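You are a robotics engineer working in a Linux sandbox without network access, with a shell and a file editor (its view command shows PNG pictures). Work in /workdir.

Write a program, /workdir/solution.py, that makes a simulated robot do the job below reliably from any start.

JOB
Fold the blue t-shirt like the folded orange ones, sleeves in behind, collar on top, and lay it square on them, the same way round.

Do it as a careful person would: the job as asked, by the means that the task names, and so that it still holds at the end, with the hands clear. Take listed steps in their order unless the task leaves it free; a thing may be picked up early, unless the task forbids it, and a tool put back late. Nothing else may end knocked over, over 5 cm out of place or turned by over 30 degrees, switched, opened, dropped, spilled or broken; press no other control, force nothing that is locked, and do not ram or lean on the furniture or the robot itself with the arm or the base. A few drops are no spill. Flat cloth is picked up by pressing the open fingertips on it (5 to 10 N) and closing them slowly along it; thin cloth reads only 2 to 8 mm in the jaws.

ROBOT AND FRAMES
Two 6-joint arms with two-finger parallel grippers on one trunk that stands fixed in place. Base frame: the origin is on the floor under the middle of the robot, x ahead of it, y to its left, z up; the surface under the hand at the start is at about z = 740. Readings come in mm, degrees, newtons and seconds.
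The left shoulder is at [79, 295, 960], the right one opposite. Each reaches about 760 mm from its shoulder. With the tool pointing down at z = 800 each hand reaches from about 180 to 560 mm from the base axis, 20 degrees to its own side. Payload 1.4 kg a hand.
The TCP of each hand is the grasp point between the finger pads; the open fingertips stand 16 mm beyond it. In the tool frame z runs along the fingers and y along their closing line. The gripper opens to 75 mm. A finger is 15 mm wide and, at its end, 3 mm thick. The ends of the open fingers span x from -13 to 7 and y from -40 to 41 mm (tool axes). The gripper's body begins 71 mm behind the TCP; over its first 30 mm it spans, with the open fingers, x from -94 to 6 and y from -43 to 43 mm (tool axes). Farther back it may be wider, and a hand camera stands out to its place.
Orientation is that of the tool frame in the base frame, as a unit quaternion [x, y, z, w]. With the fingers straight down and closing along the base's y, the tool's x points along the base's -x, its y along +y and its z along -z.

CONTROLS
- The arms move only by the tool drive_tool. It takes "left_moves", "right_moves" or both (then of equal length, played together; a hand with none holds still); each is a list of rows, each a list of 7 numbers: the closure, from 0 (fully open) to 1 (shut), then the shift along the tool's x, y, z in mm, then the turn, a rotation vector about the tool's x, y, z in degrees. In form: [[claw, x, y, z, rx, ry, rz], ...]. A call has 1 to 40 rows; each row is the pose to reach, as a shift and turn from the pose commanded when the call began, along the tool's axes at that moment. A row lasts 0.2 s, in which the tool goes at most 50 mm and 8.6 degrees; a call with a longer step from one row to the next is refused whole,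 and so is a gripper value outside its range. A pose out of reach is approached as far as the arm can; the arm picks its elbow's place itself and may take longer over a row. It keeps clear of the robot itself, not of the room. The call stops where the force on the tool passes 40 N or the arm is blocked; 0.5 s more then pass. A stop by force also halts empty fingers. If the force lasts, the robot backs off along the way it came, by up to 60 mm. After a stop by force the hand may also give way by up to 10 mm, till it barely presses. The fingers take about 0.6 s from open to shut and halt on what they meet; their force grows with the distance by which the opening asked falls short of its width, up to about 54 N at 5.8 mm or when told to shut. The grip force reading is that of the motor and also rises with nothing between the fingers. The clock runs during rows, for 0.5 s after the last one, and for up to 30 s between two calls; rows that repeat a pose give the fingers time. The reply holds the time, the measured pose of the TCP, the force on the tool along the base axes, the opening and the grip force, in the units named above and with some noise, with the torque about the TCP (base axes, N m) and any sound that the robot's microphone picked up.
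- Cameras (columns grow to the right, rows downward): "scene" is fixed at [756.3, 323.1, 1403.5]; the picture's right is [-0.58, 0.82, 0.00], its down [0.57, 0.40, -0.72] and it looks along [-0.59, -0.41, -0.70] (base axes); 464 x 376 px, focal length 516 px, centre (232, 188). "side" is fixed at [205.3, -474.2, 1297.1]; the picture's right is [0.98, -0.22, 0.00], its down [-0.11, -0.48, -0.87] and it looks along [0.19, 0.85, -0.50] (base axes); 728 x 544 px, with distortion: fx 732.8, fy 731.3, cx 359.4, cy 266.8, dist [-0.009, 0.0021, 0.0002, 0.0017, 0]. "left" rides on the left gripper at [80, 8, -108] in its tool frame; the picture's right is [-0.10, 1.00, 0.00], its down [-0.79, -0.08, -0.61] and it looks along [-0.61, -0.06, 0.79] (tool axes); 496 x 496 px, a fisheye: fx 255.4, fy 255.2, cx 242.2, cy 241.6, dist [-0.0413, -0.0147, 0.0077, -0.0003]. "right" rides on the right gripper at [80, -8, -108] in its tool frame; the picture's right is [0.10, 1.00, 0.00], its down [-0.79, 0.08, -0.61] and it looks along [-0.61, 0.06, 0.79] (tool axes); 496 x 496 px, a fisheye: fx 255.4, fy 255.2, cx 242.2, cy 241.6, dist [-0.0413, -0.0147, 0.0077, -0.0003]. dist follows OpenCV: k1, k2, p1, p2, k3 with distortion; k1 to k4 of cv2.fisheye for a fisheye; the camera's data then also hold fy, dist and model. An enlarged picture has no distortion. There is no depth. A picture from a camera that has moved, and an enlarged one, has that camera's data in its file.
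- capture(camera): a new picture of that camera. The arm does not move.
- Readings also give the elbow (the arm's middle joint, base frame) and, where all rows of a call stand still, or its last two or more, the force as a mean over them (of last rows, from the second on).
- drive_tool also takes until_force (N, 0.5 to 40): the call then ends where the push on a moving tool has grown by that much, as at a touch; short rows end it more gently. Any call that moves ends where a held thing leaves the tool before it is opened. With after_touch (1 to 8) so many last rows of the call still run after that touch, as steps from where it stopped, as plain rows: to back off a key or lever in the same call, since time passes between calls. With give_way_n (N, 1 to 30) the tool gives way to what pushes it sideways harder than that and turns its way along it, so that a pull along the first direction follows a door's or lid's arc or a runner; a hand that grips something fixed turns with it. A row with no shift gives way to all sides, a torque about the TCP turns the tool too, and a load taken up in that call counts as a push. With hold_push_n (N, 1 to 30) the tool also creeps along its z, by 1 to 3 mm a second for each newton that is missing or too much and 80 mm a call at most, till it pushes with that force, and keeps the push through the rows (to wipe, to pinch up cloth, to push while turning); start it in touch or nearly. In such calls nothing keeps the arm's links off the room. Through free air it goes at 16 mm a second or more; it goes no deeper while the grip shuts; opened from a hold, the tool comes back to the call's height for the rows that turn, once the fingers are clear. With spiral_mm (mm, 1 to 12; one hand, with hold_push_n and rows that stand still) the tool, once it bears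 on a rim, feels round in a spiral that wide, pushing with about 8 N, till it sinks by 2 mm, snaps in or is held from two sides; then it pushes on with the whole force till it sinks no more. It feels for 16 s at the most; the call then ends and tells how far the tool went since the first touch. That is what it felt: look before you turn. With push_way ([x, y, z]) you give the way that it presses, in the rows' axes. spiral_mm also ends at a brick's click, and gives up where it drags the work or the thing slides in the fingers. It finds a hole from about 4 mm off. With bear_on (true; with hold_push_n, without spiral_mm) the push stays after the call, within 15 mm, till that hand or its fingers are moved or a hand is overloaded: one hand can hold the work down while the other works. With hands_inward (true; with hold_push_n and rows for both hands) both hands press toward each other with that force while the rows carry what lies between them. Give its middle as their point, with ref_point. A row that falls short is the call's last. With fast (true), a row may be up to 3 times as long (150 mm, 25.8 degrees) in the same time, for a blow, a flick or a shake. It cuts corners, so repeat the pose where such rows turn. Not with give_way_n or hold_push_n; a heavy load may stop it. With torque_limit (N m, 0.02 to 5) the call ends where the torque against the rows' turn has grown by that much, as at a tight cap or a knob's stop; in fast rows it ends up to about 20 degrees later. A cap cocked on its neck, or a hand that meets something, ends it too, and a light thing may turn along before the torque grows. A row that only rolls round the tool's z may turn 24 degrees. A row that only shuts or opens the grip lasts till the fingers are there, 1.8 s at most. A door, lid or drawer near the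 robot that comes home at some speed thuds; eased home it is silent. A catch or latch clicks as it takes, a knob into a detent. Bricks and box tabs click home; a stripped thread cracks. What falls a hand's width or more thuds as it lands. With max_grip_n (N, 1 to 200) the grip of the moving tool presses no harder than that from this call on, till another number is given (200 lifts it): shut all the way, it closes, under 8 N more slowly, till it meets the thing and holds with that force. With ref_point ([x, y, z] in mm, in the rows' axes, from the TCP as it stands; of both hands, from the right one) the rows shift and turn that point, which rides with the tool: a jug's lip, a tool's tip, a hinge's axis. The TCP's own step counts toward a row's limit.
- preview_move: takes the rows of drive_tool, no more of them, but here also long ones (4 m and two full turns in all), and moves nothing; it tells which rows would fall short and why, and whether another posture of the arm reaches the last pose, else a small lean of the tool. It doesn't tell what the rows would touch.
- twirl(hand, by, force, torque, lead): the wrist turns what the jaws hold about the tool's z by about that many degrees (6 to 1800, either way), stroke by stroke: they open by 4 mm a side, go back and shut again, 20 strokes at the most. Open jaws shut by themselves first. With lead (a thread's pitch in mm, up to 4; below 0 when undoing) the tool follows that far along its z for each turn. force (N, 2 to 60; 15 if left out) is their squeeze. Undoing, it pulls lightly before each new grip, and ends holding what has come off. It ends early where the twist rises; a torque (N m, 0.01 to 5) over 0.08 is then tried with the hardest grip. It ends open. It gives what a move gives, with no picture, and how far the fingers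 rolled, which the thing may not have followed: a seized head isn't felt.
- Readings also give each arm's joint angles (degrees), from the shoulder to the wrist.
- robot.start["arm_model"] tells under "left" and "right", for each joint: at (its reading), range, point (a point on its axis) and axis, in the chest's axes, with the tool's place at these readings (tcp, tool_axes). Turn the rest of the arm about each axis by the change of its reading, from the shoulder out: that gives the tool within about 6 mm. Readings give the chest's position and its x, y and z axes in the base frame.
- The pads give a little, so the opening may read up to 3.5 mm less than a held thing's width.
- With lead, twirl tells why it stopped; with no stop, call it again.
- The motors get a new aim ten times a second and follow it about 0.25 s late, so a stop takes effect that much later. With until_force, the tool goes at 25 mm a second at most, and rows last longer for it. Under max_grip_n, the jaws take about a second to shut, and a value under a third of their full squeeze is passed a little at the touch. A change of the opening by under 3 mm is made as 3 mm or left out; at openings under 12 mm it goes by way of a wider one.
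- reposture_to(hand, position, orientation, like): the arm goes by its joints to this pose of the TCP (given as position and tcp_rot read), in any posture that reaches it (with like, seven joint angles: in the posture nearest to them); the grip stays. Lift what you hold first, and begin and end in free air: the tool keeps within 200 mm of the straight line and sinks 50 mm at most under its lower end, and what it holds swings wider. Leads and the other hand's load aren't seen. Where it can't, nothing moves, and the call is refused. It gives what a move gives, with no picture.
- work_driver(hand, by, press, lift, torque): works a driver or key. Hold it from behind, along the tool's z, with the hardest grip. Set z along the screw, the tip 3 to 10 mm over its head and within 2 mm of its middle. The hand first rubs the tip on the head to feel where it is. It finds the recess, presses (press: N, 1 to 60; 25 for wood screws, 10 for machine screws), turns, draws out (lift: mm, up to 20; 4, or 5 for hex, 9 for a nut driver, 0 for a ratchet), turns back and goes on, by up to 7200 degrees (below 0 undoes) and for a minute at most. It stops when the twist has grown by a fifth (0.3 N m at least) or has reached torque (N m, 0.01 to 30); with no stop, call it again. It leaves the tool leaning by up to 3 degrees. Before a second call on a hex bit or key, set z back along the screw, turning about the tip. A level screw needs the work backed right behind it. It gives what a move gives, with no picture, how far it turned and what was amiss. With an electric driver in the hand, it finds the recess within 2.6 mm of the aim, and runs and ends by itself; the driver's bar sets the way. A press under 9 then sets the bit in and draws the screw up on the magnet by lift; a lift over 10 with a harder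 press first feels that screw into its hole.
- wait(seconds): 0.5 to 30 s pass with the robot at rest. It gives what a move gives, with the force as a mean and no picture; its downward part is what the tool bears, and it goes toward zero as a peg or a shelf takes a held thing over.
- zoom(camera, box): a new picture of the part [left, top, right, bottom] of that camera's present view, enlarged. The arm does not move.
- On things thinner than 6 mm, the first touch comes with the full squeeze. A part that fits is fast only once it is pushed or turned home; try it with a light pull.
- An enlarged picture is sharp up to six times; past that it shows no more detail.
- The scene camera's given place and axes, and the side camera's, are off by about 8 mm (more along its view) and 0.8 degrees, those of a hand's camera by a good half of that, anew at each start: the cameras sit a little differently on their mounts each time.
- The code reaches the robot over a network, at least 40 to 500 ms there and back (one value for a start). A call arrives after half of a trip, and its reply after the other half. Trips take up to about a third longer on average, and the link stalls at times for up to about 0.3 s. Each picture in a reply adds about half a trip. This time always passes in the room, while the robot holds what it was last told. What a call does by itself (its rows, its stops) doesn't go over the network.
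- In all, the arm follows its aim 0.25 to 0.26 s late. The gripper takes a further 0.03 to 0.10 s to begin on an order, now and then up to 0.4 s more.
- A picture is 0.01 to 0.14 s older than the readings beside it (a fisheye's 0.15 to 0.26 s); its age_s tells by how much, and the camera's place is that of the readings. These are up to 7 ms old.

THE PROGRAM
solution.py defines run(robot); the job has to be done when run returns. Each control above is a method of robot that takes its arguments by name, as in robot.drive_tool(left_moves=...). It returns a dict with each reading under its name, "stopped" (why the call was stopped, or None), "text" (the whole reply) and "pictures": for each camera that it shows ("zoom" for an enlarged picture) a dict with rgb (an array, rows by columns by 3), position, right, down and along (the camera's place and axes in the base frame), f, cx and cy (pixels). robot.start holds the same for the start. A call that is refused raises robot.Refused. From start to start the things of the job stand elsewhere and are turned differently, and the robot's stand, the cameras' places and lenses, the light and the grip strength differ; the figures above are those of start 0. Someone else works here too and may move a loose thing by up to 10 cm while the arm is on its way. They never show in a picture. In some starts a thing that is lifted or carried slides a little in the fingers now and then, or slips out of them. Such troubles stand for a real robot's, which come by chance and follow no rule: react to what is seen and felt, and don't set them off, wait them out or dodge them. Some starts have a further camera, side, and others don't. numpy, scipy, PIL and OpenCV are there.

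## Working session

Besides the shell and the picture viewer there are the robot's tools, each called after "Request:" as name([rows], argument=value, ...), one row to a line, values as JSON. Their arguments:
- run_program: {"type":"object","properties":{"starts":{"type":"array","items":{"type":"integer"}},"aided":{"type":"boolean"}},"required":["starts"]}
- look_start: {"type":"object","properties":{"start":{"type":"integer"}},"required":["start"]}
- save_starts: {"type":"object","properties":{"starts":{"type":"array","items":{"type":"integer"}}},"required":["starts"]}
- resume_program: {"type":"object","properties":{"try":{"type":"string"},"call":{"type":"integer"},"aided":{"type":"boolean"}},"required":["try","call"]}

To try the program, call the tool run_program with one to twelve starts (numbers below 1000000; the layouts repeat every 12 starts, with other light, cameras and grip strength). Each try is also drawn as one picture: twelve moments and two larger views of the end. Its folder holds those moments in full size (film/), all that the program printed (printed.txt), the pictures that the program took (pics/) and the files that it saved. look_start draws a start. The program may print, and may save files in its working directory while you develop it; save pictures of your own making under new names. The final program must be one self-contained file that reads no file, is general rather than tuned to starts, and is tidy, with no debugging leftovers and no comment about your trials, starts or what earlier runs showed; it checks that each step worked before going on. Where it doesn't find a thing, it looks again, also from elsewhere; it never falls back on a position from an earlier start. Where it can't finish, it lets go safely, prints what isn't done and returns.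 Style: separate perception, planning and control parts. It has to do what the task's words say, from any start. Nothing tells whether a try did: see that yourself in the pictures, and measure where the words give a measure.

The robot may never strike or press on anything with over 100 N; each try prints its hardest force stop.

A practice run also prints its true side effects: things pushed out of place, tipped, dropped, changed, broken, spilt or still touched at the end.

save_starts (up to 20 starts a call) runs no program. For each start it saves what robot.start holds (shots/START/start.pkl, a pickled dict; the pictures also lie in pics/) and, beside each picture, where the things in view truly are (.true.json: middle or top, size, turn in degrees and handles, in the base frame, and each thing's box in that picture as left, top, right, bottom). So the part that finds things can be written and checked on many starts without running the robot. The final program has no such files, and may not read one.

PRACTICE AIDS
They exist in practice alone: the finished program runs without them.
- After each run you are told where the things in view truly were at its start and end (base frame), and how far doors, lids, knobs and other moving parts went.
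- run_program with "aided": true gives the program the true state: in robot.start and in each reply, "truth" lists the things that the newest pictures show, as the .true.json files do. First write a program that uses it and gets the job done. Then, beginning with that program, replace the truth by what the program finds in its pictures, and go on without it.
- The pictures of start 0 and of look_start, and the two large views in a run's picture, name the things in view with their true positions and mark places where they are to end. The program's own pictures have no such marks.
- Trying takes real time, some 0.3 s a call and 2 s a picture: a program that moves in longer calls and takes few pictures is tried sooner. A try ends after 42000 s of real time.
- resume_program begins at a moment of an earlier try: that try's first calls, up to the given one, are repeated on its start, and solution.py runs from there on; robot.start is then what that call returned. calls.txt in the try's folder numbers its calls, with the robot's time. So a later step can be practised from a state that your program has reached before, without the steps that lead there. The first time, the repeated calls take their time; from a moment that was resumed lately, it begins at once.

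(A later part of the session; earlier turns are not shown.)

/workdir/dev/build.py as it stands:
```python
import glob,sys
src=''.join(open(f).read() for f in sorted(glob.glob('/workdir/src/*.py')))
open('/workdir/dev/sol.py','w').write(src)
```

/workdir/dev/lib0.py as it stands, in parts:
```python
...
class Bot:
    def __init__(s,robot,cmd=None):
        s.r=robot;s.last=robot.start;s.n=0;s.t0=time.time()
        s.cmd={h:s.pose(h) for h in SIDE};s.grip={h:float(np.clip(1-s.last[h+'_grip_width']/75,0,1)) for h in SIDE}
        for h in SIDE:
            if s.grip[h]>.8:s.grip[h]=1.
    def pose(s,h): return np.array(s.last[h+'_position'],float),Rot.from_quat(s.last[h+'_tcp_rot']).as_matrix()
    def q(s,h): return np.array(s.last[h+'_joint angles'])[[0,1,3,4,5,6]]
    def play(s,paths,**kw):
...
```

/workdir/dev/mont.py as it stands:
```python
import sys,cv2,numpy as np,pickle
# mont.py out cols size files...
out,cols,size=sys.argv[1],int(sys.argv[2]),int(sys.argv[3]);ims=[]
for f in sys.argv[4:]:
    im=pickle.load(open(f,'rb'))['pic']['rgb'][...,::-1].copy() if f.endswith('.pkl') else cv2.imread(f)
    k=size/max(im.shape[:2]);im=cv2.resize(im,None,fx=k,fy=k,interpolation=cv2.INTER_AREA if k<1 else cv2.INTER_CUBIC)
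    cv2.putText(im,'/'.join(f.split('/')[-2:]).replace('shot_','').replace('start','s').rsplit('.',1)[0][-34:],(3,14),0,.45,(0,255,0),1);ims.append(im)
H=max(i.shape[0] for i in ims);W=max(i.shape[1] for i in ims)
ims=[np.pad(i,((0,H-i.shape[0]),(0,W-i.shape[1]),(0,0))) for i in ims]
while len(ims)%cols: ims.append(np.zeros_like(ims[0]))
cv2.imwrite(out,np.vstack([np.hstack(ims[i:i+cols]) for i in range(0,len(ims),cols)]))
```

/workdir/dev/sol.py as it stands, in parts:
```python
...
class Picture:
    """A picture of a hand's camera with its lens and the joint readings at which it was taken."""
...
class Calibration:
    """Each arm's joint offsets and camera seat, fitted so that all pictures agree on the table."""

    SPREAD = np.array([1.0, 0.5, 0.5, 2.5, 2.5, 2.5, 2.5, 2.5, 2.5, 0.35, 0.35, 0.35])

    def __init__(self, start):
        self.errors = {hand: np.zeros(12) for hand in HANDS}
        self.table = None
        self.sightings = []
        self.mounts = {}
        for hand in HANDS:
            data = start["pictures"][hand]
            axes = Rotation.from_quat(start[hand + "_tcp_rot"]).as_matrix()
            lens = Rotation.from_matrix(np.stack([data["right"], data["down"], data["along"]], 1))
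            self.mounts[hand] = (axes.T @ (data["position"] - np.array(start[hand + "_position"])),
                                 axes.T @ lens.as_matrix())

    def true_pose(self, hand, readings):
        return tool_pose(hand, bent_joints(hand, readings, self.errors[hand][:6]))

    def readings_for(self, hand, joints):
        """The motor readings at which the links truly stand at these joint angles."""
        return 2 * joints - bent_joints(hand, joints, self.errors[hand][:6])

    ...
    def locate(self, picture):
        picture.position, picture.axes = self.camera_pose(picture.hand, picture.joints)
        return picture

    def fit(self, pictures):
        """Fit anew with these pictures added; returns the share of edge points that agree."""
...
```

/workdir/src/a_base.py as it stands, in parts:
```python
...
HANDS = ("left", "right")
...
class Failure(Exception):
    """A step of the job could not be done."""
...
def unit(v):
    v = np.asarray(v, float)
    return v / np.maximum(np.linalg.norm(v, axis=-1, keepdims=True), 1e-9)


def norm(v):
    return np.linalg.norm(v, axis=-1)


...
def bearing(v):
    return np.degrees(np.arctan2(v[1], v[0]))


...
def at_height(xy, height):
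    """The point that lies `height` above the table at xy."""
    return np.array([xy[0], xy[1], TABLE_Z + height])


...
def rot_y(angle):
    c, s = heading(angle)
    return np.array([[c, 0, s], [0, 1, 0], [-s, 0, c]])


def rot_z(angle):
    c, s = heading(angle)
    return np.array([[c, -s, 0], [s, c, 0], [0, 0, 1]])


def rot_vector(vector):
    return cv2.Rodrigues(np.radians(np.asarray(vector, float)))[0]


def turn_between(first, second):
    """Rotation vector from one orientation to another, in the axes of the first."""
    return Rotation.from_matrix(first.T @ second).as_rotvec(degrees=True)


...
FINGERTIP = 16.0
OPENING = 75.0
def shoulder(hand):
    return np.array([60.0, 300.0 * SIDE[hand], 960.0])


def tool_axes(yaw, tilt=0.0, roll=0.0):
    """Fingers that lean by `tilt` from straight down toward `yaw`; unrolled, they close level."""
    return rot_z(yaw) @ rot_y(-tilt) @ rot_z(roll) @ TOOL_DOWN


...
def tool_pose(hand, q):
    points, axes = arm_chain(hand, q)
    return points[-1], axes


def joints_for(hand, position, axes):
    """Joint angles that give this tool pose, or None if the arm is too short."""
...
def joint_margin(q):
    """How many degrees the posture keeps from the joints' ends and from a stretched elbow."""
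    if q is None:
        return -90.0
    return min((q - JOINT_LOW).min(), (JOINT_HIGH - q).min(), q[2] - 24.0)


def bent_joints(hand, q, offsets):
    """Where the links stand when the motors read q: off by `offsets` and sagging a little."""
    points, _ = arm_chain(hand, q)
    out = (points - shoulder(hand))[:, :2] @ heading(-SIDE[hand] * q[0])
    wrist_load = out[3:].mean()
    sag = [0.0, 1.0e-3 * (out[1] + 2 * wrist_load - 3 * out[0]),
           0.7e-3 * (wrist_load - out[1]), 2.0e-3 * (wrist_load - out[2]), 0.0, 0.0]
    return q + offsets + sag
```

View /tmp/m.png

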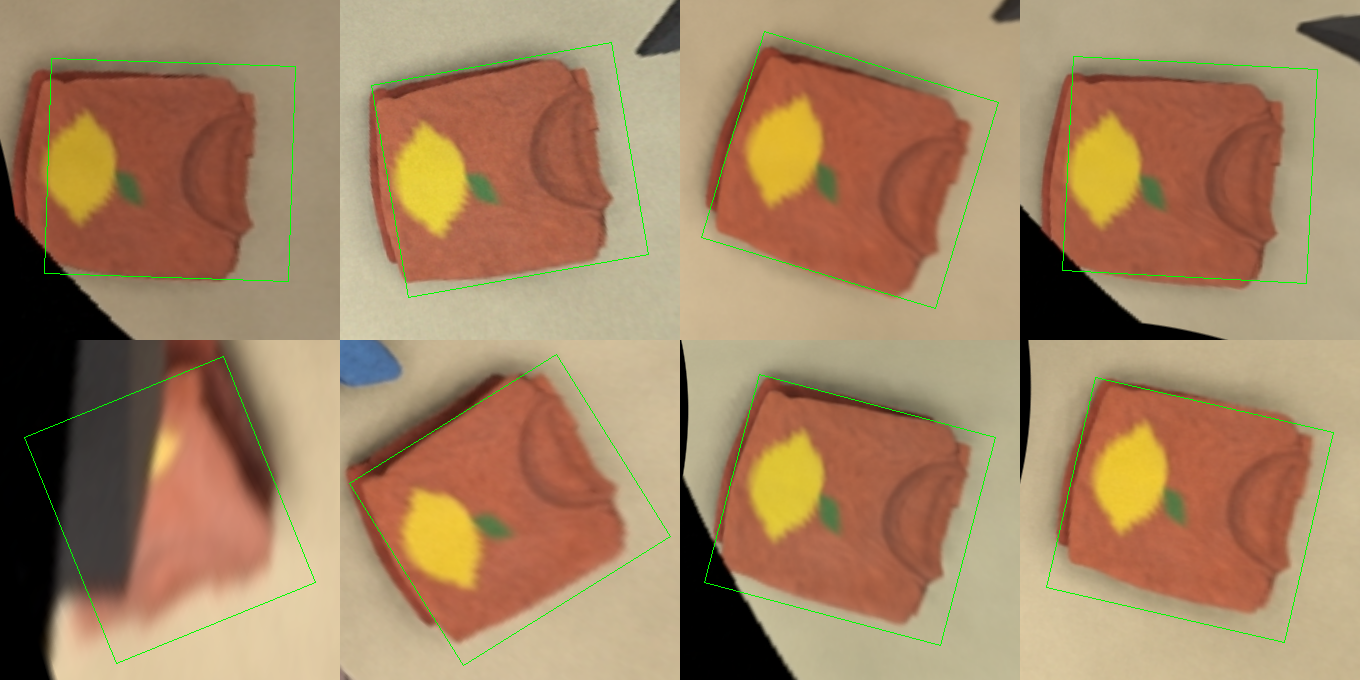

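```bash
cd /workdir; cat > src/e_control.py <<'E'


# ======================================================================================
# Control: paths, moves and pictures
# ======================================================================================

ROW_SHIFT, ROW_TURN, MAX_ROWS = 47.0, 8.0, 40


def leaned(hand, position, axes, lean):
    """The tool's axes, tipped by `lean` away from the shoulder."""
    azimuth = bearing(position - shoulder(hand))
    return rot_z(azimuth) @ rot_y(-lean) @ rot_z(-azimuth) @ axes


def needed_lean(hand, position, axes, margin=5.0):
    """The least lean with which the arm gets there, or None."""
    for lean in np.arange(0.0, 135.0, 2.0):
        if joint_margin(joints_for(hand, position, leaned(hand, position, axes, lean))) >= margin:
            return lean
    return None


def blend(first, second, share):
    """The pose part of the way between two (position, axes) poses."""
    return (first[0] + share * (second[0] - first[0]),
            first[1] @ rot_vector(share * turn_between(first[1], second[1])))


def in_rows(tracks, pace):
    """Thins out finely spaced poses to rows that keep to the drive's limits, times `pace`."""
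    steps = np.max([[max(norm(b[0] - a[0]) / (ROW_SHIFT * pace),
                         norm(turn_between(a[1], b[1])) / (ROW_TURN * max(pace, 1.0)))
                     for a, b in zip(track, track[1:])] for track in tracks.values()], axis=0)
    clock = np.r_[0.0, np.cumsum(steps + 1e-9)]
    places = np.interp(np.linspace(0, clock[-1], int(clock[-1]) + 2)[1:], clock, np.arange(len(clock)))
    before = np.minimum(places.astype(int), len(steps) - 1)
    return {hand: [blend(track[i], track[i + 1], place - i) for i, place in zip(before, places)]
            for hand, track in tracks.items()}


class Arms:
    """Moves both hands to true poses; moves are queued, and played together by `go`."""

    def __init__(self, robot, calibration):
        self.robot, self.calibration = robot, calibration
        self.reply = robot.start
        self.aim = {hand: self.read_pose(hand) for hand in HANDS}
        self.aim_doubt = {hand: 0.0 for hand in HANDS}
        self.closure = {hand: 0.0 for hand in HANDS}
        self.rows = {hand: [] for hand in HANDS}
        self.wish = {}
        self.take_bearings()

    # ---- readings

    def read_pose(self, hand):
        return (np.array(self.reply[hand + "_position"], float),
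                Rotation.from_quat(self.reply[hand + "_tcp_rot"]).as_matrix())

    def read_joints(self, hand):
        return np.delete(np.array(self.reply[hand + "_joint angles"], float), 2)

    def pose(self, hand):
        return self.calibration.true_pose(hand, self.read_joints(hand))

    def opening(self, hand):
        return self.reply[hand + "_grip_width"]

    def planned(self, hand):
        """The true pose at which the queued moves end."""
        if self.rows[hand]:
            return self.rows[hand][-1][:2]
        joints = joints_for(hand, *self.aim[hand])
        return self.calibration.true_pose(hand, self.read_joints(hand) if joints is None else joints)

    def take_bearings(self):
        self.wish = {hand: self.planned(hand)[1] for hand in HANDS}

    def picture(self, hand, box=None):
        if box is None:
            data = self.robot.capture(camera=hand)["pictures"][hand]
        else:
            data = self.robot.zoom(camera=hand, box=[int(v) for v in box])["pictures"]["zoom"]
        return self.calibration.locate(Picture(hand, data, self.read_joints(hand)))

    # ---- queueing

    def _queue(self, poses):
        count = max(len(track) for track in poses.values())
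        for hand in HANDS:
            track = poses.get(hand) or [self.planned(hand)] * count
            self.rows[hand] += [(*pose, self.closure[hand]) for pose in track]

    def move(self, places, axes=None, pace=1.0):
        """Straight to `places`, turning to `axes`; a tool leans outward where its reach needs it."""
        goals = {hand: (np.asarray(place, float), (axes or {}).get(hand, self.wish[hand]))
                 for hand, place in places.items()}
        starts = {hand: (self.planned(hand)[0], self.wish[hand]) for hand in goals}
        count = int(max(max(norm(goals[h][0] - starts[h][0]) / 30, norm(turn_between(starts[h][1], goals[h][1])) / 8)
                        for h in goals)) + 1
        tracks = {}
        for hand, goal in goals.items():
            track = [self.planned(hand)]
            for share in np.arange(1, count + 1) / count:
                position, wish = blend(starts[hand], goal, share)
                lean = needed_lean(hand, position, wish)
                if lean is None:
                    raise Failure(f"the {hand} hand cannot reach {np.round(position)}")
                track.append((position, leaned(hand, position, wish, lean)))
            tracks[hand] = track
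        self._queue(in_rows(tracks, pace))
        self.wish.update({hand: goal[1] for hand, goal in goals.items()})

    def shift(self, hands, by, pace=1.0):
        self.move({hand: self.planned(hand)[0] + by for hand in hands}, pace=pace)

    def swing(self, postures, pace=1.0):
        """To these joint angles, all joints turning evenly."""
        tracks = {}
        for hand, goal in postures.items():
            start = joints_for(hand, *self.planned(hand))
            tracks[hand] = [tool_pose(hand, q) for q in np.linspace(start, goal, 25)]
            self.wish[hand] = tracks[hand][-1][1]
        self._queue(in_rows(tracks, pace))

    def pause(self, rows):
        self._queue({hand: [self.planned(hand)] * rows for hand in HANDS})

    def set_opening(self, hands, width):
        """The jaws go to this width during the moves that are queued next."""
        for hand in hands:
            self.closure[hand] = float(np.clip(1 - width / OPENING, 0, 1))

    # ---- playing

    def _command(self, hand, position, axes):
        joints = joints_for(hand, position, axes)
        if joints is None:
            raise Failure(f"the {hand} hand cannot reach {np.round(position)}")
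        return tool_pose(hand, self.calibration.readings_for(hand, joints))

    def go(self, hands=HANDS, **options):
        """Plays the queued moves; returns why they were stopped, or None."""
        rows, self.rows = self.rows, {hand: [] for hand in HANDS}
        for first in range(0, len(rows["left"]), MAX_ROWS):
            moves, aims, long_rows = {}, {}, False
            for hand in hands:
                origin, frame = aims[hand] = self.aim[hand]
                moves[hand + "_moves"] = []
                for position, axes, closure in rows[hand][first:first + MAX_ROWS]:
                    position, axes = self._command(hand, position, axes)
                    long_rows |= norm(position - aims[hand][0]) > 49.5 or norm(turn_between(aims[hand][1], axes)) > 8.5
                    aims[hand] = position, axes
                    moves[hand + "_moves"].append([closure, *map(float, frame.T @ (position - origin)),
                                                   *map(float, turn_between(frame, axes))])
            self.reply = self.robot.drive_tool(**moves, **options, **({"fast": True} if long_rows else {}))
            self.aim.update(aims)
            if self.reply["stopped"] or "hold_push_n" in options:
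                for hand in hands:
                    self.aim[hand], self.aim_doubt[hand] = self.read_pose(hand), 8.0
                    self.wish[hand] = self.planned(hand)[1]
            if self.reply["stopped"]:
                return self.reply["stopped"]
        return None

    def trim(self):
        """With the hands at rest in free air: learn where the drive's aim was left by a touch."""
        for hand in HANDS:
            gain = self.aim_doubt[hand] / (self.aim_doubt[hand] + 1.0)
            self.aim[hand] = blend(self.aim[hand], self.read_pose(hand), gain)
            self.aim_doubt[hand] *= 1 - gain
E
cat > dev/dbg.py <<'E'
"""development wrapper: logs every call and saves pictures"""
import sys,os,time,pickle,traceback
sys.path.insert(0,'/workdir/dev')
import numpy as np
np.set_printoptions(precision=1,suppress=True,linewidth=200)
LOG=None
def log(*a):
    global LOG
    if LOG is None: LOG=open('log.txt','a')
    print(*a,file=LOG,flush=True)
def start_no(): return int(os.getcwd().split('start')[-1].split('_')[0])
def blue(truth):
    for t in truth or []:
        if t['name'].startswith('blue'): return t
class Spy:
    def __init__(s,robot):
        s.r=robot;s.start=robot.start;s.Refused=robot.Refused;s.n=0;s.last=robot.start;s.truth=robot.start.get('truth');s.t0=time.time();s.tag=''
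    def __getattr__(s,name):
        def call(**kw):
            t=time.time();r=getattr(s.r,name)(**kw);s.n+=1
            if blue(r.get('truth')): s.truth=r['truth']
            if name in('capture','zoom'):
                pic=dict(r['pictures']['zoom' if name=='zoom' else kw['camera']])
                pickle.dump({'pic':pic,'cam':kw['camera'],'read':{k:v for k,v in s.last.items() if k not in('pictures','arm_model')},'truth':r.get('truth')},open(f"shot_{s.n:03d}_{kw['camera']}{'_z' if name=='zoom' else ''}.pkl",'wb'))
                log(f"#{s.n} {name} {kw['camera']} real={time.time()-t:.0f}")
            else:
                if 'time_s' in r: s.last=r
                n=max([len(v) for k,v in kw.items() if k.endswith('_moves')]+[0])
                log(f"#{s.n} {name} t={r.get('time_s')} real={time.time()-t:.0f}/{time.time()-s.t0:.0f} rows={n}",{k:v for k,v in kw.items() if not k.endswith('_moves')} or '',
                    *[f"{h[0].upper()} {np.round(r[h+'_position']).astype(int).tolist()} F{np.round(r[h+'_force']).astype(int).tolist()} w{r[h+'_grip_width']}" for h in('left','right') if h+'_position' in r],r.get('stopped') or '')
                extra=[l for l in r['text'].split('\n') if not l.startswith(('left_','right_','time_s','chest','left joints','right joints','truth'))]
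                if extra: log('    TEXT',' | '.join(extra)[:400])
            return r
        return call
E
cat > dev/exp1.py <<'E'
from dbg import *
from sol import *
CAL=[[25,-15,80,85,90,0],[5,-10,85,80,70,35],[10,30,60,72,90,-35],[-10,15,95,55,110,0],[35,5,85,78,100,20],[25,-15,80,85,90,0]]
def calibrate(robot):
    C=Calibration(robot.start);A=Arms(robot,C);P=[]
    for q in CAL:
        A.swing({h:np.array(q,float) for h in HANDS},pace=1.5);A.pause(3);A.go()
        P+=[A.picture(h) for h in HANDS]
    log('fit',C.fit(P),C.table,C.errors);A.take_bearings()
    pickle.dump(C,open('cal.pkl','wb'))
    return C,A
def mine(C,p):
    return rot_z((C.errors['right'][0]-C.errors['left'][0])/2)@np.array(p,float)
def pinch_axes(h,p,yaw):
    for tilt in range(0,46,3):
        if joint_margin(joints_for(h,p,tool_axes(yaw,tilt)))>=6: return tool_axes(yaw,tilt)
def pinch(A,h,xy,yaw,width,mode):
    p=at_height(xy,FINGERTIP);R=pinch_axes(h,p,yaw)
    tip=at_height(xy,0)-FINGERTIP*R[:,2]
    A.set_opening([h],width)
    A.move({h:tip+[0,0,110]},{h:R},pace=1.5)
    A.move({h:tip+[0,0,12]})
    if mode=='push':
        A.go();A.pause(5)
        for w in np.linspace(width,0,6)[1:]: A.set_opening([h],w);A.pause(1)
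        A.pause(1);A.go([h],hold_push_n=7)
    else:
        A.move({h:tip-[0,0,mode]},pace=.3);A.pause(1);A.go()
        for w in np.linspace(width,0,6)[1:]: A.set_opening([h],w);A.pause(1)
        A.pause(1);A.go()
    log('pinch',h,'tip height',(A.pose(h)[0]+FINGERTIP*A.pose(h)[1][:,2])-at_height(xy,0),'w',A.opening(h))
def show(robot,tag):
    b=blue(robot.truth);log(tag,b['own_corners'],'neck',b['neck'],b['lies_open'])
def run(robot):
    robot=Spy(robot);st=start_no()
    C,A=calibrate(robot)
    width,mode={0:(75,'push'),1:(40,'push'),3:(40,6),7:(75,6),9:(25,'push'),10:(50,12),11:(50,3),2:(55,'push')}[st%12]
    b=blue(robot.truth);c=mine(C,b['centre'])[:2];tip=mine(C,b['own_corners'][3])[:2]
    xy=tip+25*unit(c-tip);yaw=bearing(np.r_[xy,0]-shoulder('left'))
    pinch(A,'left',xy,yaw,width,mode)
    A.shift(['left'],[0,0,100]);A.move({'left':[450,60,1480]},pace=1.5);A.pause(3);A.go()
    A.picture('right');A.picture('left');show(robot,'hang')
    top=A.pose('left')[0];low=min(blue(robot.truth)['own_corners'],key=lambda p:p[2]);L=top[2]-low[2];log('top',top,'L',L)
    A.move({'left':[450,-170,740+L-20]},pace=1.5);A.move({'left':[430,L-200,800]},{'left':tool_axes(20)});A.go()
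    A.picture('right');show(robot,'laid')
    own=[mine(C,p)[:2] for p in blue(robot.truth)['own_corners']];g=A.pose('left')[0][:2]
    far=max(own,key=lambda p:norm(p-g));xy=far+25*unit(g-far)
    pinch(A,'right',xy,bearing(np.r_[xy,0]-shoulder('right')),width,mode)
    A.shift(HANDS,[0,0,60]);S=L-30
    A.move({'left':[560,S/2+40,1200],'right':[560,-S/2+40,1200]},pace=1.5);A.pause(2);A.go()
    A.picture('right');robot.capture(camera='scene');show(robot,'stretched')
    A.move({'left':[640,S/2+100,1000],'right':[640,-S/2+100,1000]})
    A.move({'left':[300,S/2+100,790],'right':[300,-S/2+100,790]});A.set_opening(HANDS,75);A.pause(3);A.shift(HANDS,[0,0,150]);
    A.swing({h:np.array(CAL[0],float) for h in HANDS},pace=1.5);A.go()
    A.picture('left');A.picture('right');show(robot,'end');robot.wait(seconds=1);robot.wait(seconds=1)
    A.picture('left',[120,0,380,200])
E
python3 - <<'E'
s=open('/workdir/src/a_base.py').read()
s=s.replace("sag = [0.0, 1.0e-3 * (out[1] + 2 * wrist_load - 3 * out[0])","sag = [0.0, 0.5e-3 * (out[1] + 2 * wrist_load - 3 * out[0])")
open('/workdir/src/a_base.py','w').write(s)
E
python3 dev/build.py
cat > solution.py <<'E'
import sys
sys.path.insert(0,'/workdir/dev')
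from exp1 import run
E
cat > dev/fake.py <<'E'
"""kinematic stand-in to catch errors before a slow run"""
import sys,os,pickle,glob;sys.path.insert(0,'/workdir/dev')
from sol import *
class Fake:
    class Refused(Exception):pass
    def __init__(s,st):
        s.start=pickle.load(open(f'/workdir/shots/{st}/start.pkl','rb'));s.st=st;s.t=0
        s.truth=pickle.load(open(f'/workdir/dev/cal_{st}.pkl','rb'))[2];s.start['truth']=s.truth
        s.p={h:(np.array(s.start[h+'_position']),Rotation.from_quat(s.start[h+'_tcp_rot']).as_matrix()) for h in HANDS}
    def reply(s):
        r={'stopped':None,'text':'','time_s':round(s.t,1),'truth':s.truth}
        for h in HANDS:
            r[h+'_position']=s.p[h][0].tolist();r[h+'_tcp_rot']=Rotation.from_matrix(s.p[h][1]).as_quat();r[h+'_force']=[0,0,0];r[h+'_grip_width']=5.
            r[h+'_joint angles']=np.insert(joints_for(h,*s.p[h]),2,0)
        return r
    def drive_tool(s,fast=False,**kw):
        for h in HANDS:
            if h+'_moves' not in kw: continue
            p0,R0=s.p[h];assert len(kw[h+'_moves'])<=40
            for row in kw[h+'_moves']:
                p,R=p0+R0@row[1:4],R0@rot_vector(row[4:]);k=3 if fast else 1
                assert norm(p-s.p[h][0])<=50*k and norm(turn_between(s.p[h][1],R))<=8.6*k
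                if joint_margin(joints_for(h,p,R))<0: print('LIMIT',h,p,joints_for(h,p,R))
                s.p[h]=p,R
            n=len(kw[h+'_moves'])
        s.t+=n*.2+.8;return s.reply()
    def wait(s,seconds): s.t+=seconds;return s.reply()
    def capture(s,camera): return {'pictures':{camera:s.start['pictures'][camera]},'truth':s.truth}
    def zoom(s,camera,box): return {'pictures':{'zoom':s.start['pictures'][camera]},'truth':s.truth}
E
mkdir -p /tmp/f_start0 && cd /tmp/f_start0 && rm -f * && python3 - <<'E'
import sys;sys.path.insert(0,'/workdir/dev')
import fake,exp1,sol,pickle
sol.Calibration.fit=lambda s,p:1
f=fake.Fake(0);f.truth[0]['own_corners'][0]=[450,-150,800]
exp1.run(f)
E
grep -v capture log.txt | cut -c1-170 | tail -22
```

```text
#1 drive_tool t=2.2 real=0/0 rows=7 {'fast': True} L [269, 203, 1144] F[0, 0, 0] w5.0 R [269, -203, 1144] F[0, 0, 0] w5.0 
    TEXT 
#4 drive_tool t=4.6 real=0/0 rows=8 {'fast': True} L [308, 197, 1127] F[0, 0, 0] w5.0 R [308, -197, 1127] F[0, 0, 0] w5.0 
    TEXT 
#7 drive_tool t=7.4 real=0/0 rows=10 {'fast': True} L [495, 249, 1013] F[0, 0, 0] w5.0 R [495, -249, 1013] F[0, 0, 0] w5.0 
    TEXT 
#10 drive_tool t=9.8 real=0/0 rows=8 {'fast': True} L [402, 418, 957] F[0, 0, 0] w5.0 R [402, -418, 957] F[0, 0, 0] w5.0 
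    TEXT 
#13 drive_tool t=12.2 real=0/0 rows=8 {'fast': True} L [312, 141, 1041] F[0, 0, 0] w5.0 R [312, -141, 1041] F[0, 0, 0] w5.0 
    TEXT 
#16 drive_tool t=14.0 real=0/0 rows=5 {'fast': True} L [269, 203, 1144] F[0, 0, 0] w5.0 R [269, -203, 1144] F[0, 0, 0] w5.0 
    TEXT 
fit 1 None {'left': array([0., 0., 0., 0., 0., 0., 0., 0., 0., 0., 0., 0.]), 'right': array([0., 0., 0., 0., 0., 0., 0., 0., 0., 0., 0., 0.])}
#19 drive_tool t=16.4 real=0/0 rows=8 {'fast': True} L [489, 197, 773] F[0, 0, 0] w5.0 R [269, -203, 1144] F[0, 0, 0] w5.0 
    TEXT 
#20 drive_tool t=19.4 real=0/0 rows=11 {'hold_push_n': 7} L [489, 197, 773] F[0, 0, 0] w5.0 R [269, -203, 1144] F[0, 0, 0] w5.0 
    TEXT 
pinch left tip height [-0.1  0.  12. ] w 5.0
#21 drive_tool t=23.6 real=0/0 rows=17 {'fast': True} L [446, 62, 1486] F[0, 0, 0] w5.0 R [269, -203, 1144] F[0, 0, 0] w5.0 
    TEXT 
hang [[450, -150, 800], [461.0, 101.0, 742.0], [500.0, 44.0, 741.0], [486.0, 223.0, 747.0]] neck [529.0, 116.0, 742.0] 0.2
top [ 449.9   60.  1480.1] L 739.0593728517654Traceback (most recent call last):
  File "<stdin>", line 5, in <module>
  File "/workdir/dev/exp1.py", line 44, in run
    A.move({'left':[450,-170,740+L-20]},pace=1.5);A.move({'left':[430,L-200,800]},{'left':tool_axes(20)});A.go()
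    ~~~~~~^^^^^^^^^^^^^^^^^^^^^^^^^^^^^^^^^^^^^^^
  File "/workdir/dev/sol.py", line 508, in move
    raise Failure(f"the {hand} hand cannot reach {np.round(position)}")
sol.Failure: the left hand cannot reach [ 450. -141. 1462.]
```

```bash
cd /workdir; sed -i "s/A.move({'left':\[450,-170,740+L-20\]},pace=1.5);A.move({'left':\[430,L-200,800\]},{'left':tool_axes(20)})/L=min(L,700);A.move({'left':[420,-90,740+L-30]},pace=1.5);A.move({'left':[430,L-180,800]},{'left':tool_axes(20)})/; s/S\/2+40,1200\],'right':\[560,-S\/2+40,1200\]/S\/2+60,1200],'right':[560,-S\/2+60,1200]/; s/S\/2+100/S\/2+80/g" dev/exp1.py; sed -i "s/if not l.startswith/if l and not l.startswith/" dev/dbg.py; cd /tmp/f_start0 && rm -f * && python3 - <<'E'
import sys;sys.path.insert(0,'/workdir/dev')
import fake,exp1,sol,pickle
sol.Calibration.fit=lambda s,p:1
f=fake.Fake(0);f.truth[0]['own_corners'][0]=[450,-150,850];f.truth[0]['own_corners'][1][2]=f.truth[0]['own_corners'][2][2]=f.truth[0]['own_corners'][3][2]=900
exp1.run(f)
E
grep -v capture log.txt | cut -c1-150 | tail -12
```

```text
#24 drive_tool t=28.8 real=0/0 rows=22 {'fast': True} L [432, 451, 804] F[0, 0, 0] w5.0 R [269, -203, 1144] F[0, 0, 0] w5.0 
laid [[450, -150, 850], [461.0, 101.0, 900], [500.0, 44.0, 900], [486.0, 223.0, 900]] neck [529.0, 116.0, 742.0] 0.2
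#26 drive_tool t=31.2 real=0/0 rows=8 {'fast': True} L [432, 451, 804] F[0, 0, 0] w5.0 R [451, -124, 772] F[0, 0, 0] w5.0 
#27 drive_tool t=34.2 real=0/0 rows=11 {'hold_push_n': 7} L [432, 451, 804] F[0, 0, 0] w5.0 R [451, -124, 772] F[0, 0, 0] w5.0 
pinch right tip height [-0.1 -0.  12. ] w 5.0
#28 drive_tool t=37.2 real=0/0 rows=11 {'fast': True} L [559, 360, 1206] F[0, 0, 0] w5.0 R [559, -240, 1206] F[0, 0, 0] w5.0 
stretched [[450, -150, 850], [461.0, 101.0, 900], [500.0, 44.0, 900], [486.0, 223.0, 900]] neck [529.0, 116.0, 742.0] 0.2
#31 drive_tool t=43.4 real=0/0 rows=27 {'fast': True} L [269, 203, 1144] F[0, 0, 0] w5.0 R [269, -203, 1144] F[0, 0, 0] w5.0 
end [[450, -150, 850], [461.0, 101.0, 900], [500.0, 44.0, 900], [486.0, 223.0, 900]] neck [529.0, 116.0, 742.0] 0.2
#34 wait t=44.4 real=0/0 rows=0 {'seconds': 1} L [269, 203, 1144] F[0, 0, 0] w5.0 R [269, -203, 1144] F[0, 0, 0] w5.0 
#35 wait t=45.4 real=0/0 rows=0 {'seconds': 1} L [269, 203, 1144] F[0, 0, 0] w5.0 R [269, -203, 1144] F[0, 0, 0] w5.0 
#36 zoom left real=0
```

Request:
run_program(starts=[0,1,3,7,9,10,11,2], aided=true)

```text
start 0: the program ran to its end; ended at 61 s after 36 calls; force stops 0; side effects: none; picture: runs/005_start0/film.png
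truly, at the start (base frame, mm): blue t-shirt middle [490.0, 77.0, 766.0], its own corners (two of the hem, then the upper outer ends) [[435.0, 53.0, 746.0], [461.0, 101.0, 742.0], [500.0, 44.0, 741.0], [486.0, 223.0, 747.0]], the middle of its top edge [529.0, 116.0, 742.0], 20% lying open; folded orange t-shirt middle [560.0, -316.0, 771.0], turned -92.0 degrees; folded orange t-shirt middle [557.0, -315.0, 750.0], turned -95.0 degrees
truly, at the end (base frame, mm): blue t-shirt middle [368.0, 74.0, 757.0], its own corners (two of the hem, then the upper outer ends) [[473.0, 146.0, 742.0], [353.0, -20.0, 741.0], [298.0, -52.0, 744.0], [545.0, 188.0, 748.0]], the middle of its top edge [382.0, -6.0, 742.0], 35% lying open

start 1: the program ran to its end; ended at 75 s after 36 calls; force stops 0; side effects: ct tee is still touched; picture: runs/005_start1/film.png
truly, at the start (base frame, mm): blue t-shirt middle [498.0, 130.0, 766.0], its own corners (two of the hem, then the upper outer ends) [[442.0, 109.0, 746.0], [471.0, 155.0, 742.0], [507.0, 96.0, 741.0], [504.0, 276.0, 747.0]], the middle of its top edge [540.0, 166.0, 742.0], 20% lying open; folded orange t-shirt middle [450.0, -377.0, 771.0], turned -80.0 degrees; folded orange t-shirt middle [450.0, -367.0, 750.0], turned -83.0 degrees
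truly, at the end (base frame, mm): blue t-shirt middle [346.0, -195.0, 770.0], its own corners (two of the hem, then the upper outer ends) [[362.0, -202.0, 741.0], [380.0, -259.0, 747.0], [423.0, -241.0, 775.0], [412.0, -199.0, 741.0]], the middle of its top edge [401.0, -218.0, 785.0], 20% lying open; folded orange t-shirt middle [450.0, -367.0, 750.0], turned -83.0 degrees; folded orange t-shirt middle [450.0, -377.0, 771.0], turned -80.0 degrees

start 3: the program ran to its end; ended at 78 s after 36 calls; force stops 0; side effects: none; picture: runs/005_start3/film.png
truly, at the start (base frame, mm): blue t-shirt middle [553.0, 35.0, 766.0], its own corners (two of the hem, then the upper outer ends) [[507.0, -4.0, 746.0], [518.0, 49.0, 742.0], [572.0, 6.0, 741.0], [508.0, 174.0, 747.0]], the middle of its top edge [580.0, 83.0, 742.0], 20% lying open; folded orange t-shirt middle [443.0, -321.0, 771.0], turned -93.0 degrees; folded orange t-shirt middle [441.0, -320.0, 750.0], turned -96.0 degrees
truly, at the end (base frame, mm): blue t-shirt middle [492.0, -228.0, 784.0], its own corners (two of the hem, then the upper outer ends) [[511.0, -202.0, 742.0], [521.0, -259.0, 783.0], [574.0, -303.0, 777.0], [662.0, -177.0, 742.0]], the middle of its top edge [581.0, -288.0, 765.0], 26% lying open; folded orange t-shirt middle [443.0, -321.0, 771.0], turned -93.0 degrees; folded orange t-shirt middle [441.0, -320.0, 750.0], turned -96.0 degrees

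start 7: the program ran to its end; ended at 71 s after 36 calls; force stops 0; side effects: none; picture: runs/005_start7/film.png
truly, at the start (base frame, mm): blue t-shirt middle [427.0, 49.0, 766.0], its own corners (two of the hem, then the upper outer ends) [[373.0, 24.0, 746.0], [397.0, 72.0, 742.0], [438.0, 16.0, 741.0], [419.0, 195.0, 747.0]], the middle of its top edge [465.0, 89.0, 742.0], 20% lying open; folded orange t-shirt middle [416.0, -426.0, 771.0], turned -103.0 degrees; folded orange t-shirt middle [415.0, -426.0, 750.0], turned -106.0 degrees
truly, at the end (base frame, mm): blue t-shirt middle [362.0, 69.0, 758.0], its own corners (two of the hem, then the upper outer ends) [[484.0, 123.0, 742.0], [340.0, -50.0, 745.0], [293.0, -47.0, 741.0], [300.0, 212.0, 756.0]], the middle of its top edge [477.0, 49.0, 741.0], 34% lying open

start 9: the program ran to its end; ended at 60 s after 36 calls; force stops 0; side effects: none; picture: runs/005_start9/film.png
truly, at the start (base frame, mm): blue t-shirt middle [520.0, 70.0, 766.0], its own corners (two of the hem, then the upper outer ends) [[461.0, 64.0, 746.0], [500.0, 101.0, 742.0], [520.0, 35.0, 741.0], [562.0, 210.0, 747.0]], the middle of its top edge [570.0, 95.0, 742.0], 20% lying open; folded orange t-shirt middle [512.0, -353.0, 771.0], turned -114.0 degrees; folded orange t-shirt middle [511.0, -345.0, 750.0], turned -116.0 degrees
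truly, at the end (base frame, mm): blue t-shirt middle [457.0, -221.0, 772.0], its own corners (two of the hem, then the upper outer ends) [[481.0, -203.0, 742.0], [475.0, -268.0, 794.0], [499.0, -330.0, 786.0], [555.0, -150.0, 741.0]], the middle of its top edge [563.0, -259.0, 758.0], 26% lying open

start 10: the program ran to its end; ended at 82 s after 36 calls; force stops 0; side effects: none; picture: runs/005_start10/film.png
truly, at the start (base frame, mm): blue t-shirt middle [499.0, 90.0, 766.0], its own corners (two of the hem, then the upper outer ends) [[454.0, 50.0, 746.0], [464.0, 103.0, 742.0], [519.0, 61.0, 741.0], [452.0, 228.0, 747.0]], the middle of its top edge [525.0, 139.0, 742.0], 20% lying open; folded orange t-shirt middle [469.0, -330.0, 771.0], turned -65.0 degrees; folded orange t-shirt middle [466.0, -327.0, 750.0], turned -68.0 degrees
truly, at the end (base frame, mm): blue t-shirt middle [438.0, -248.0, 783.0], its own corners (two of the hem, then the upper outer ends) [[558.0, -275.0, 783.0], [429.0, -312.0, 783.0], [491.0, -327.0, 791.0], [574.0, -260.0, 741.0]], the middle of its top edge [525.0, -228.0, 813.0], 26% lying open; folded orange t-shirt middle [476.0, -332.0, 771.0], turned -61.0 degrees

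start 11: the program ran to its end; ended at 79 s after 36 calls; force stops 0; side effects: none; picture: runs/005_start11/film.png
truly, at the start (base frame, mm): blue t-shirt middle [500.0, 82.0, 766.0], its own corners (two of the hem, then the upper outer ends) [[446.0, 57.0, 746.0], [470.0, 105.0, 742.0], [511.0, 49.0, 741.0], [493.0, 228.0, 747.0]], the middle of its top edge [539.0, 122.0, 742.0], 20% lying open; folded orange t-shirt middle [569.0, -292.0, 771.0], turned -111.0 degrees; folded orange t-shirt middle [568.0, -286.0, 750.0], turned -114.0 degrees
truly, at the end (base frame, mm): blue t-shirt middle [416.0, -275.0, 775.0], its own corners (two of the hem, then the upper outer ends) [[516.0, -265.0, 785.0], [412.0, -330.0, 742.0], [446.0, -310.0, 783.0], [611.0, -226.0, 787.0]], the middle of its top edge [503.0, -281.0, 799.0], 31% lying open

start 2: the program ran to its end; ended at 56 s after 36 calls; force stops 0; side effects: none; picture: runs/005_start2/film.png
truly, at the start (base frame, mm): blue t-shirt middle [445.0, -49.0, 766.0], its own corners (two of the hem, then the upper outer ends) [[386.0, -50.0, 746.0], [428.0, -17.0, 742.0], [442.0, -84.0, 741.0], [498.0, 87.0, 747.0]], the middle of its top edge [497.0, -29.0, 742.0], 20% lying open; folded orange t-shirt middle [494.0, -412.0, 771.0], turned -107.0 degrees; folded orange t-shirt middle [492.0, -409.0, 750.0], turned -110.0 degrees
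truly, at the end (base frame, mm): blue t-shirt middle [350.0, 62.0, 755.0], its own corners (two of the hem, then the upper outer ends) [[518.0, 166.0, 750.0], [378.0, -29.0, 746.0], [311.0, -57.0, 741.0], [312.0, 224.0, 742.0]], the middle of its top edge [417.0, 2.0, 748.0], 35% lying open
```

```bash
cd /workdir; sed -n '19,$p' runs/005_start0/log.txt | cut -c1-220; for i in 1 3 7 9 10 11 2; do echo == $i; grep -E '^(pinch|hang|top)' runs/005_start$i/log.txt | cut -c1-160; done; python3 dev/mont.py /tmp/m.png 4 400 runs/005_start0/shot_0{22,23,25,29,30,32,33,36}*.pkl runs/005_start7/shot_0{22,25,29,32}*.pkl
```

```text
fit 0.9162702188392008 Rectangle(centre=array([542.8, -58.8]), angle=np.float64(-0.5960669353588962), length=np.float64(709.1324145964459), width=np.float64(1295.60209159418)) {'left': array([ 0.8, -0.2, -0.1,  0.7, -0.3
#19 drive_tool t=21.1 real=6/25 rows=9 {'fast': True} L [497, 194, 776] F[1, 0, 3] w75.1 R [268, -200, 1148] F[-1, 0, -1] w75.1 
#20 drive_tool t=31.7 real=189/214 rows=11 {'hold_push_n': 7} L [499, 188, 763] F[-4, 0, 12] w7.0 R [268, -200, 1148] F[0, 0, -1] w75.1 
pinch left tip height [ 2.1 -9.   5. ] w 7.0
#21 drive_tool t=35.9 real=66/280 rows=17 {'fast': True} L [456, 54, 1444] F[0, -1, 0] w3.3 R [269, -201, 1146] F[-1, 1, 0] w75.1 
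#22 capture right real=3
#23 capture left real=4
hang [[474.0, 84.0, 1234.0], [505.0, 32.0, 1184.0], [453.0, -19.0, 1145.0], [444.0, 100.0, 1230.0]] neck [539.0, 18.0, 1227.0] 0.12
top [ 452.1   45.2 1439. ] L 293.97861874066984
#24 drive_tool t=40.6 real=78/365 rows=17 {'fast': True} L [432, 124, 767] F[-1, 0, 2] w3.3 R [269, -201, 1146] F[0, 1, 0] w75.1 
#25 capture right real=8
laid [[389.0, -43.0, 741.0], [446.0, -44.0, 741.0], [413.0, -113.0, 741.0], [386.0, 0.0, 741.0]] neck [481.0, -55.0, 742.0] 0.24
#26 drive_tool t=43.1 real=86/459 rows=8 {'fast': True} L [432, 124, 767] F[3, -2, 0] w3.3 R [423, -84, 778] F[-4, -3, 2] w75.1 
#27 drive_tool t=46.6 real=157/617 rows=11 {'hold_push_n': 7} L [431, 122, 767] F[0, 0, 1] w3.3 R [424, -72, 768] F[-1, -1, 1] w12.9 stopped in row 9 (right hand): the held thing left the tool; the commanded pose is now 
    TEXT stopped in row 9 (right hand): the held thing left the tool; the commanded pose is now the measured one
pinch right tip height [ 2.6 13.7  7.1] w 12.9
#28 drive_tool t=49.6 real=46/663 rows=11 {'fast': True} L [564, 173, 1173] F[-2, -3, 0] w3.0 R [554, -44, 1195] F[-5, -1, -9] w8.9 
#29 capture right real=3
#30 capture scene real=3
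stretched [[568.0, 59.0, 977.0], [604.0, -20.0, 1192.0], [560.0, -50.0, 1154.0], [600.0, 49.0, 976.0]] neck [606.0, -29.0, 1193.0] 0.11
#31 drive_tool t=56.9 real=67/736 rows=28 {'fast': True} L [280, 206, 1111] F[2, 3, -1] w74.7 R [275, -196, 1144] F[-3, 0, -6] w74.4 
#32 capture left real=1
#33 capture right real=1
end [[473.0, 146.0, 742.0], [353.0, -20.0, 741.0], [298.0, -52.0, 744.0], [545.0, 188.0, 748.0]] neck [382.0, -6.0, 742.0] 0.35
#34 wait t=59.1 real=1/738 rows=0 {'seconds': 1} L [279, 205, 1111] F[0, 1, -1] w74.7 R [275, -196, 1144] F[-1, 1, -3] w74.4 
#35 wait t=60.8 real=1/739 rows=0 {'seconds': 1} L [279, 205, 1111] F[-1, 0, -1] w74.7 R [275, -196, 1144] F[-2, 0, -2] w74.4 
#36 zoom left real=1
== 1
pinch left tip height [ 1.6 -7.1  2.2] w 0.0
hang [[442.0, 115.0, 746.0], [471.0, 155.0, 742.0], [507.0, 98.0, 741.0], [496.0, 284.0, 745.0]] neck [543.0, 170.0, 742.0] 0.21
top [ 450.3   46.  1445. ] L 704.0269735297902
pinch right tip height [25.  24.2 17.3] w 2.4
== 3
pinch left tip height [ 2.7 -2.6  4.9] w 0.0
hang [[505.0, 4.0, 746.0], [518.0, 49.0, 742.0], [571.0, 7.0, 741.0], [510.0, 182.0, 747.0]] neck [583.0, 89.0, 742.0] 0.2
top [ 451.3   63.  1477.8] L 736.8012662328526
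pinch right tip height [10.9  8.3 19.7] w 5.5
== 7
pinch left tip height [  0.9 -11.7  11.5] w 3.6
hang [[463.0, 50.0, 1287.0], [506.0, 47.0, 1225.0], [517.0, -28.0, 1175.0], [468.0, 42.0, 1462.0]] neck [538.0, 77.0, 1276.0] 0.12
top [ 452.8   61.9 1474.5] L 299.49587247158456
pinch right tip height [-0.2 10.3  4.8] w 8.7
== 9
pinch left tip height [11.1 -3.1 -3.2] w 0.0
hang [[461.0, 65.0, 745.0], [500.0, 101.0, 742.0], [520.0, 35.0, 741.0], [568.0, 204.0, 743.0]] neck [570.0, 94.0, 742.0] 0.21
top [ 462.9   57.2 1449.4] L 708.3613030201218
pinch right tip height [19.3 17.2 11.5] w 3.2
== 10
pinch left tip height [ 2.4 -9.2  6.9] w 0.9
hang [[452.0, 57.0, 746.0], [464.0, 103.0, 742.0], [518.0, 63.0, 741.0], [447.0, 229.0, 755.0]] neck [528.0, 145.0, 742.0] 0.2
top [ 450.4   62.7 1478.1] L 737.0939288820041
pinch right tip height [ 9.8 10.1 13.3] w 5.3
== 11
pinch left tip height [ 1.8 -1.4  1.5] w 0.4
hang [[445.0, 58.0, 746.0], [470.0, 105.0, 742.0], [511.0, 49.0, 741.0], [488.0, 224.0, 750.0]] neck [539.0, 123.0, 742.0] 0.2
top [ 451.2   60.2 1479.4] L 738.3729187825311
pinch right tip height [ 6.8 10.6 17.9] w 5.7
== 2
pinch left tip height [ 1.6 -8.9  7. ] w 3.1
hang [[466.0, 72.0, 1224.0], [528.0, 22.0, 1134.0], [443.0, -27.0, 1089.0], [466.0, 34.0, 1441.0]] neck [540.0, 50.0, 1218.0] 0.11
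top [ 459.7   46.7 1434.4] L 345.41891896248376
pinch right tip height [ 3.6  1.6 -1.7] w 7.4
```

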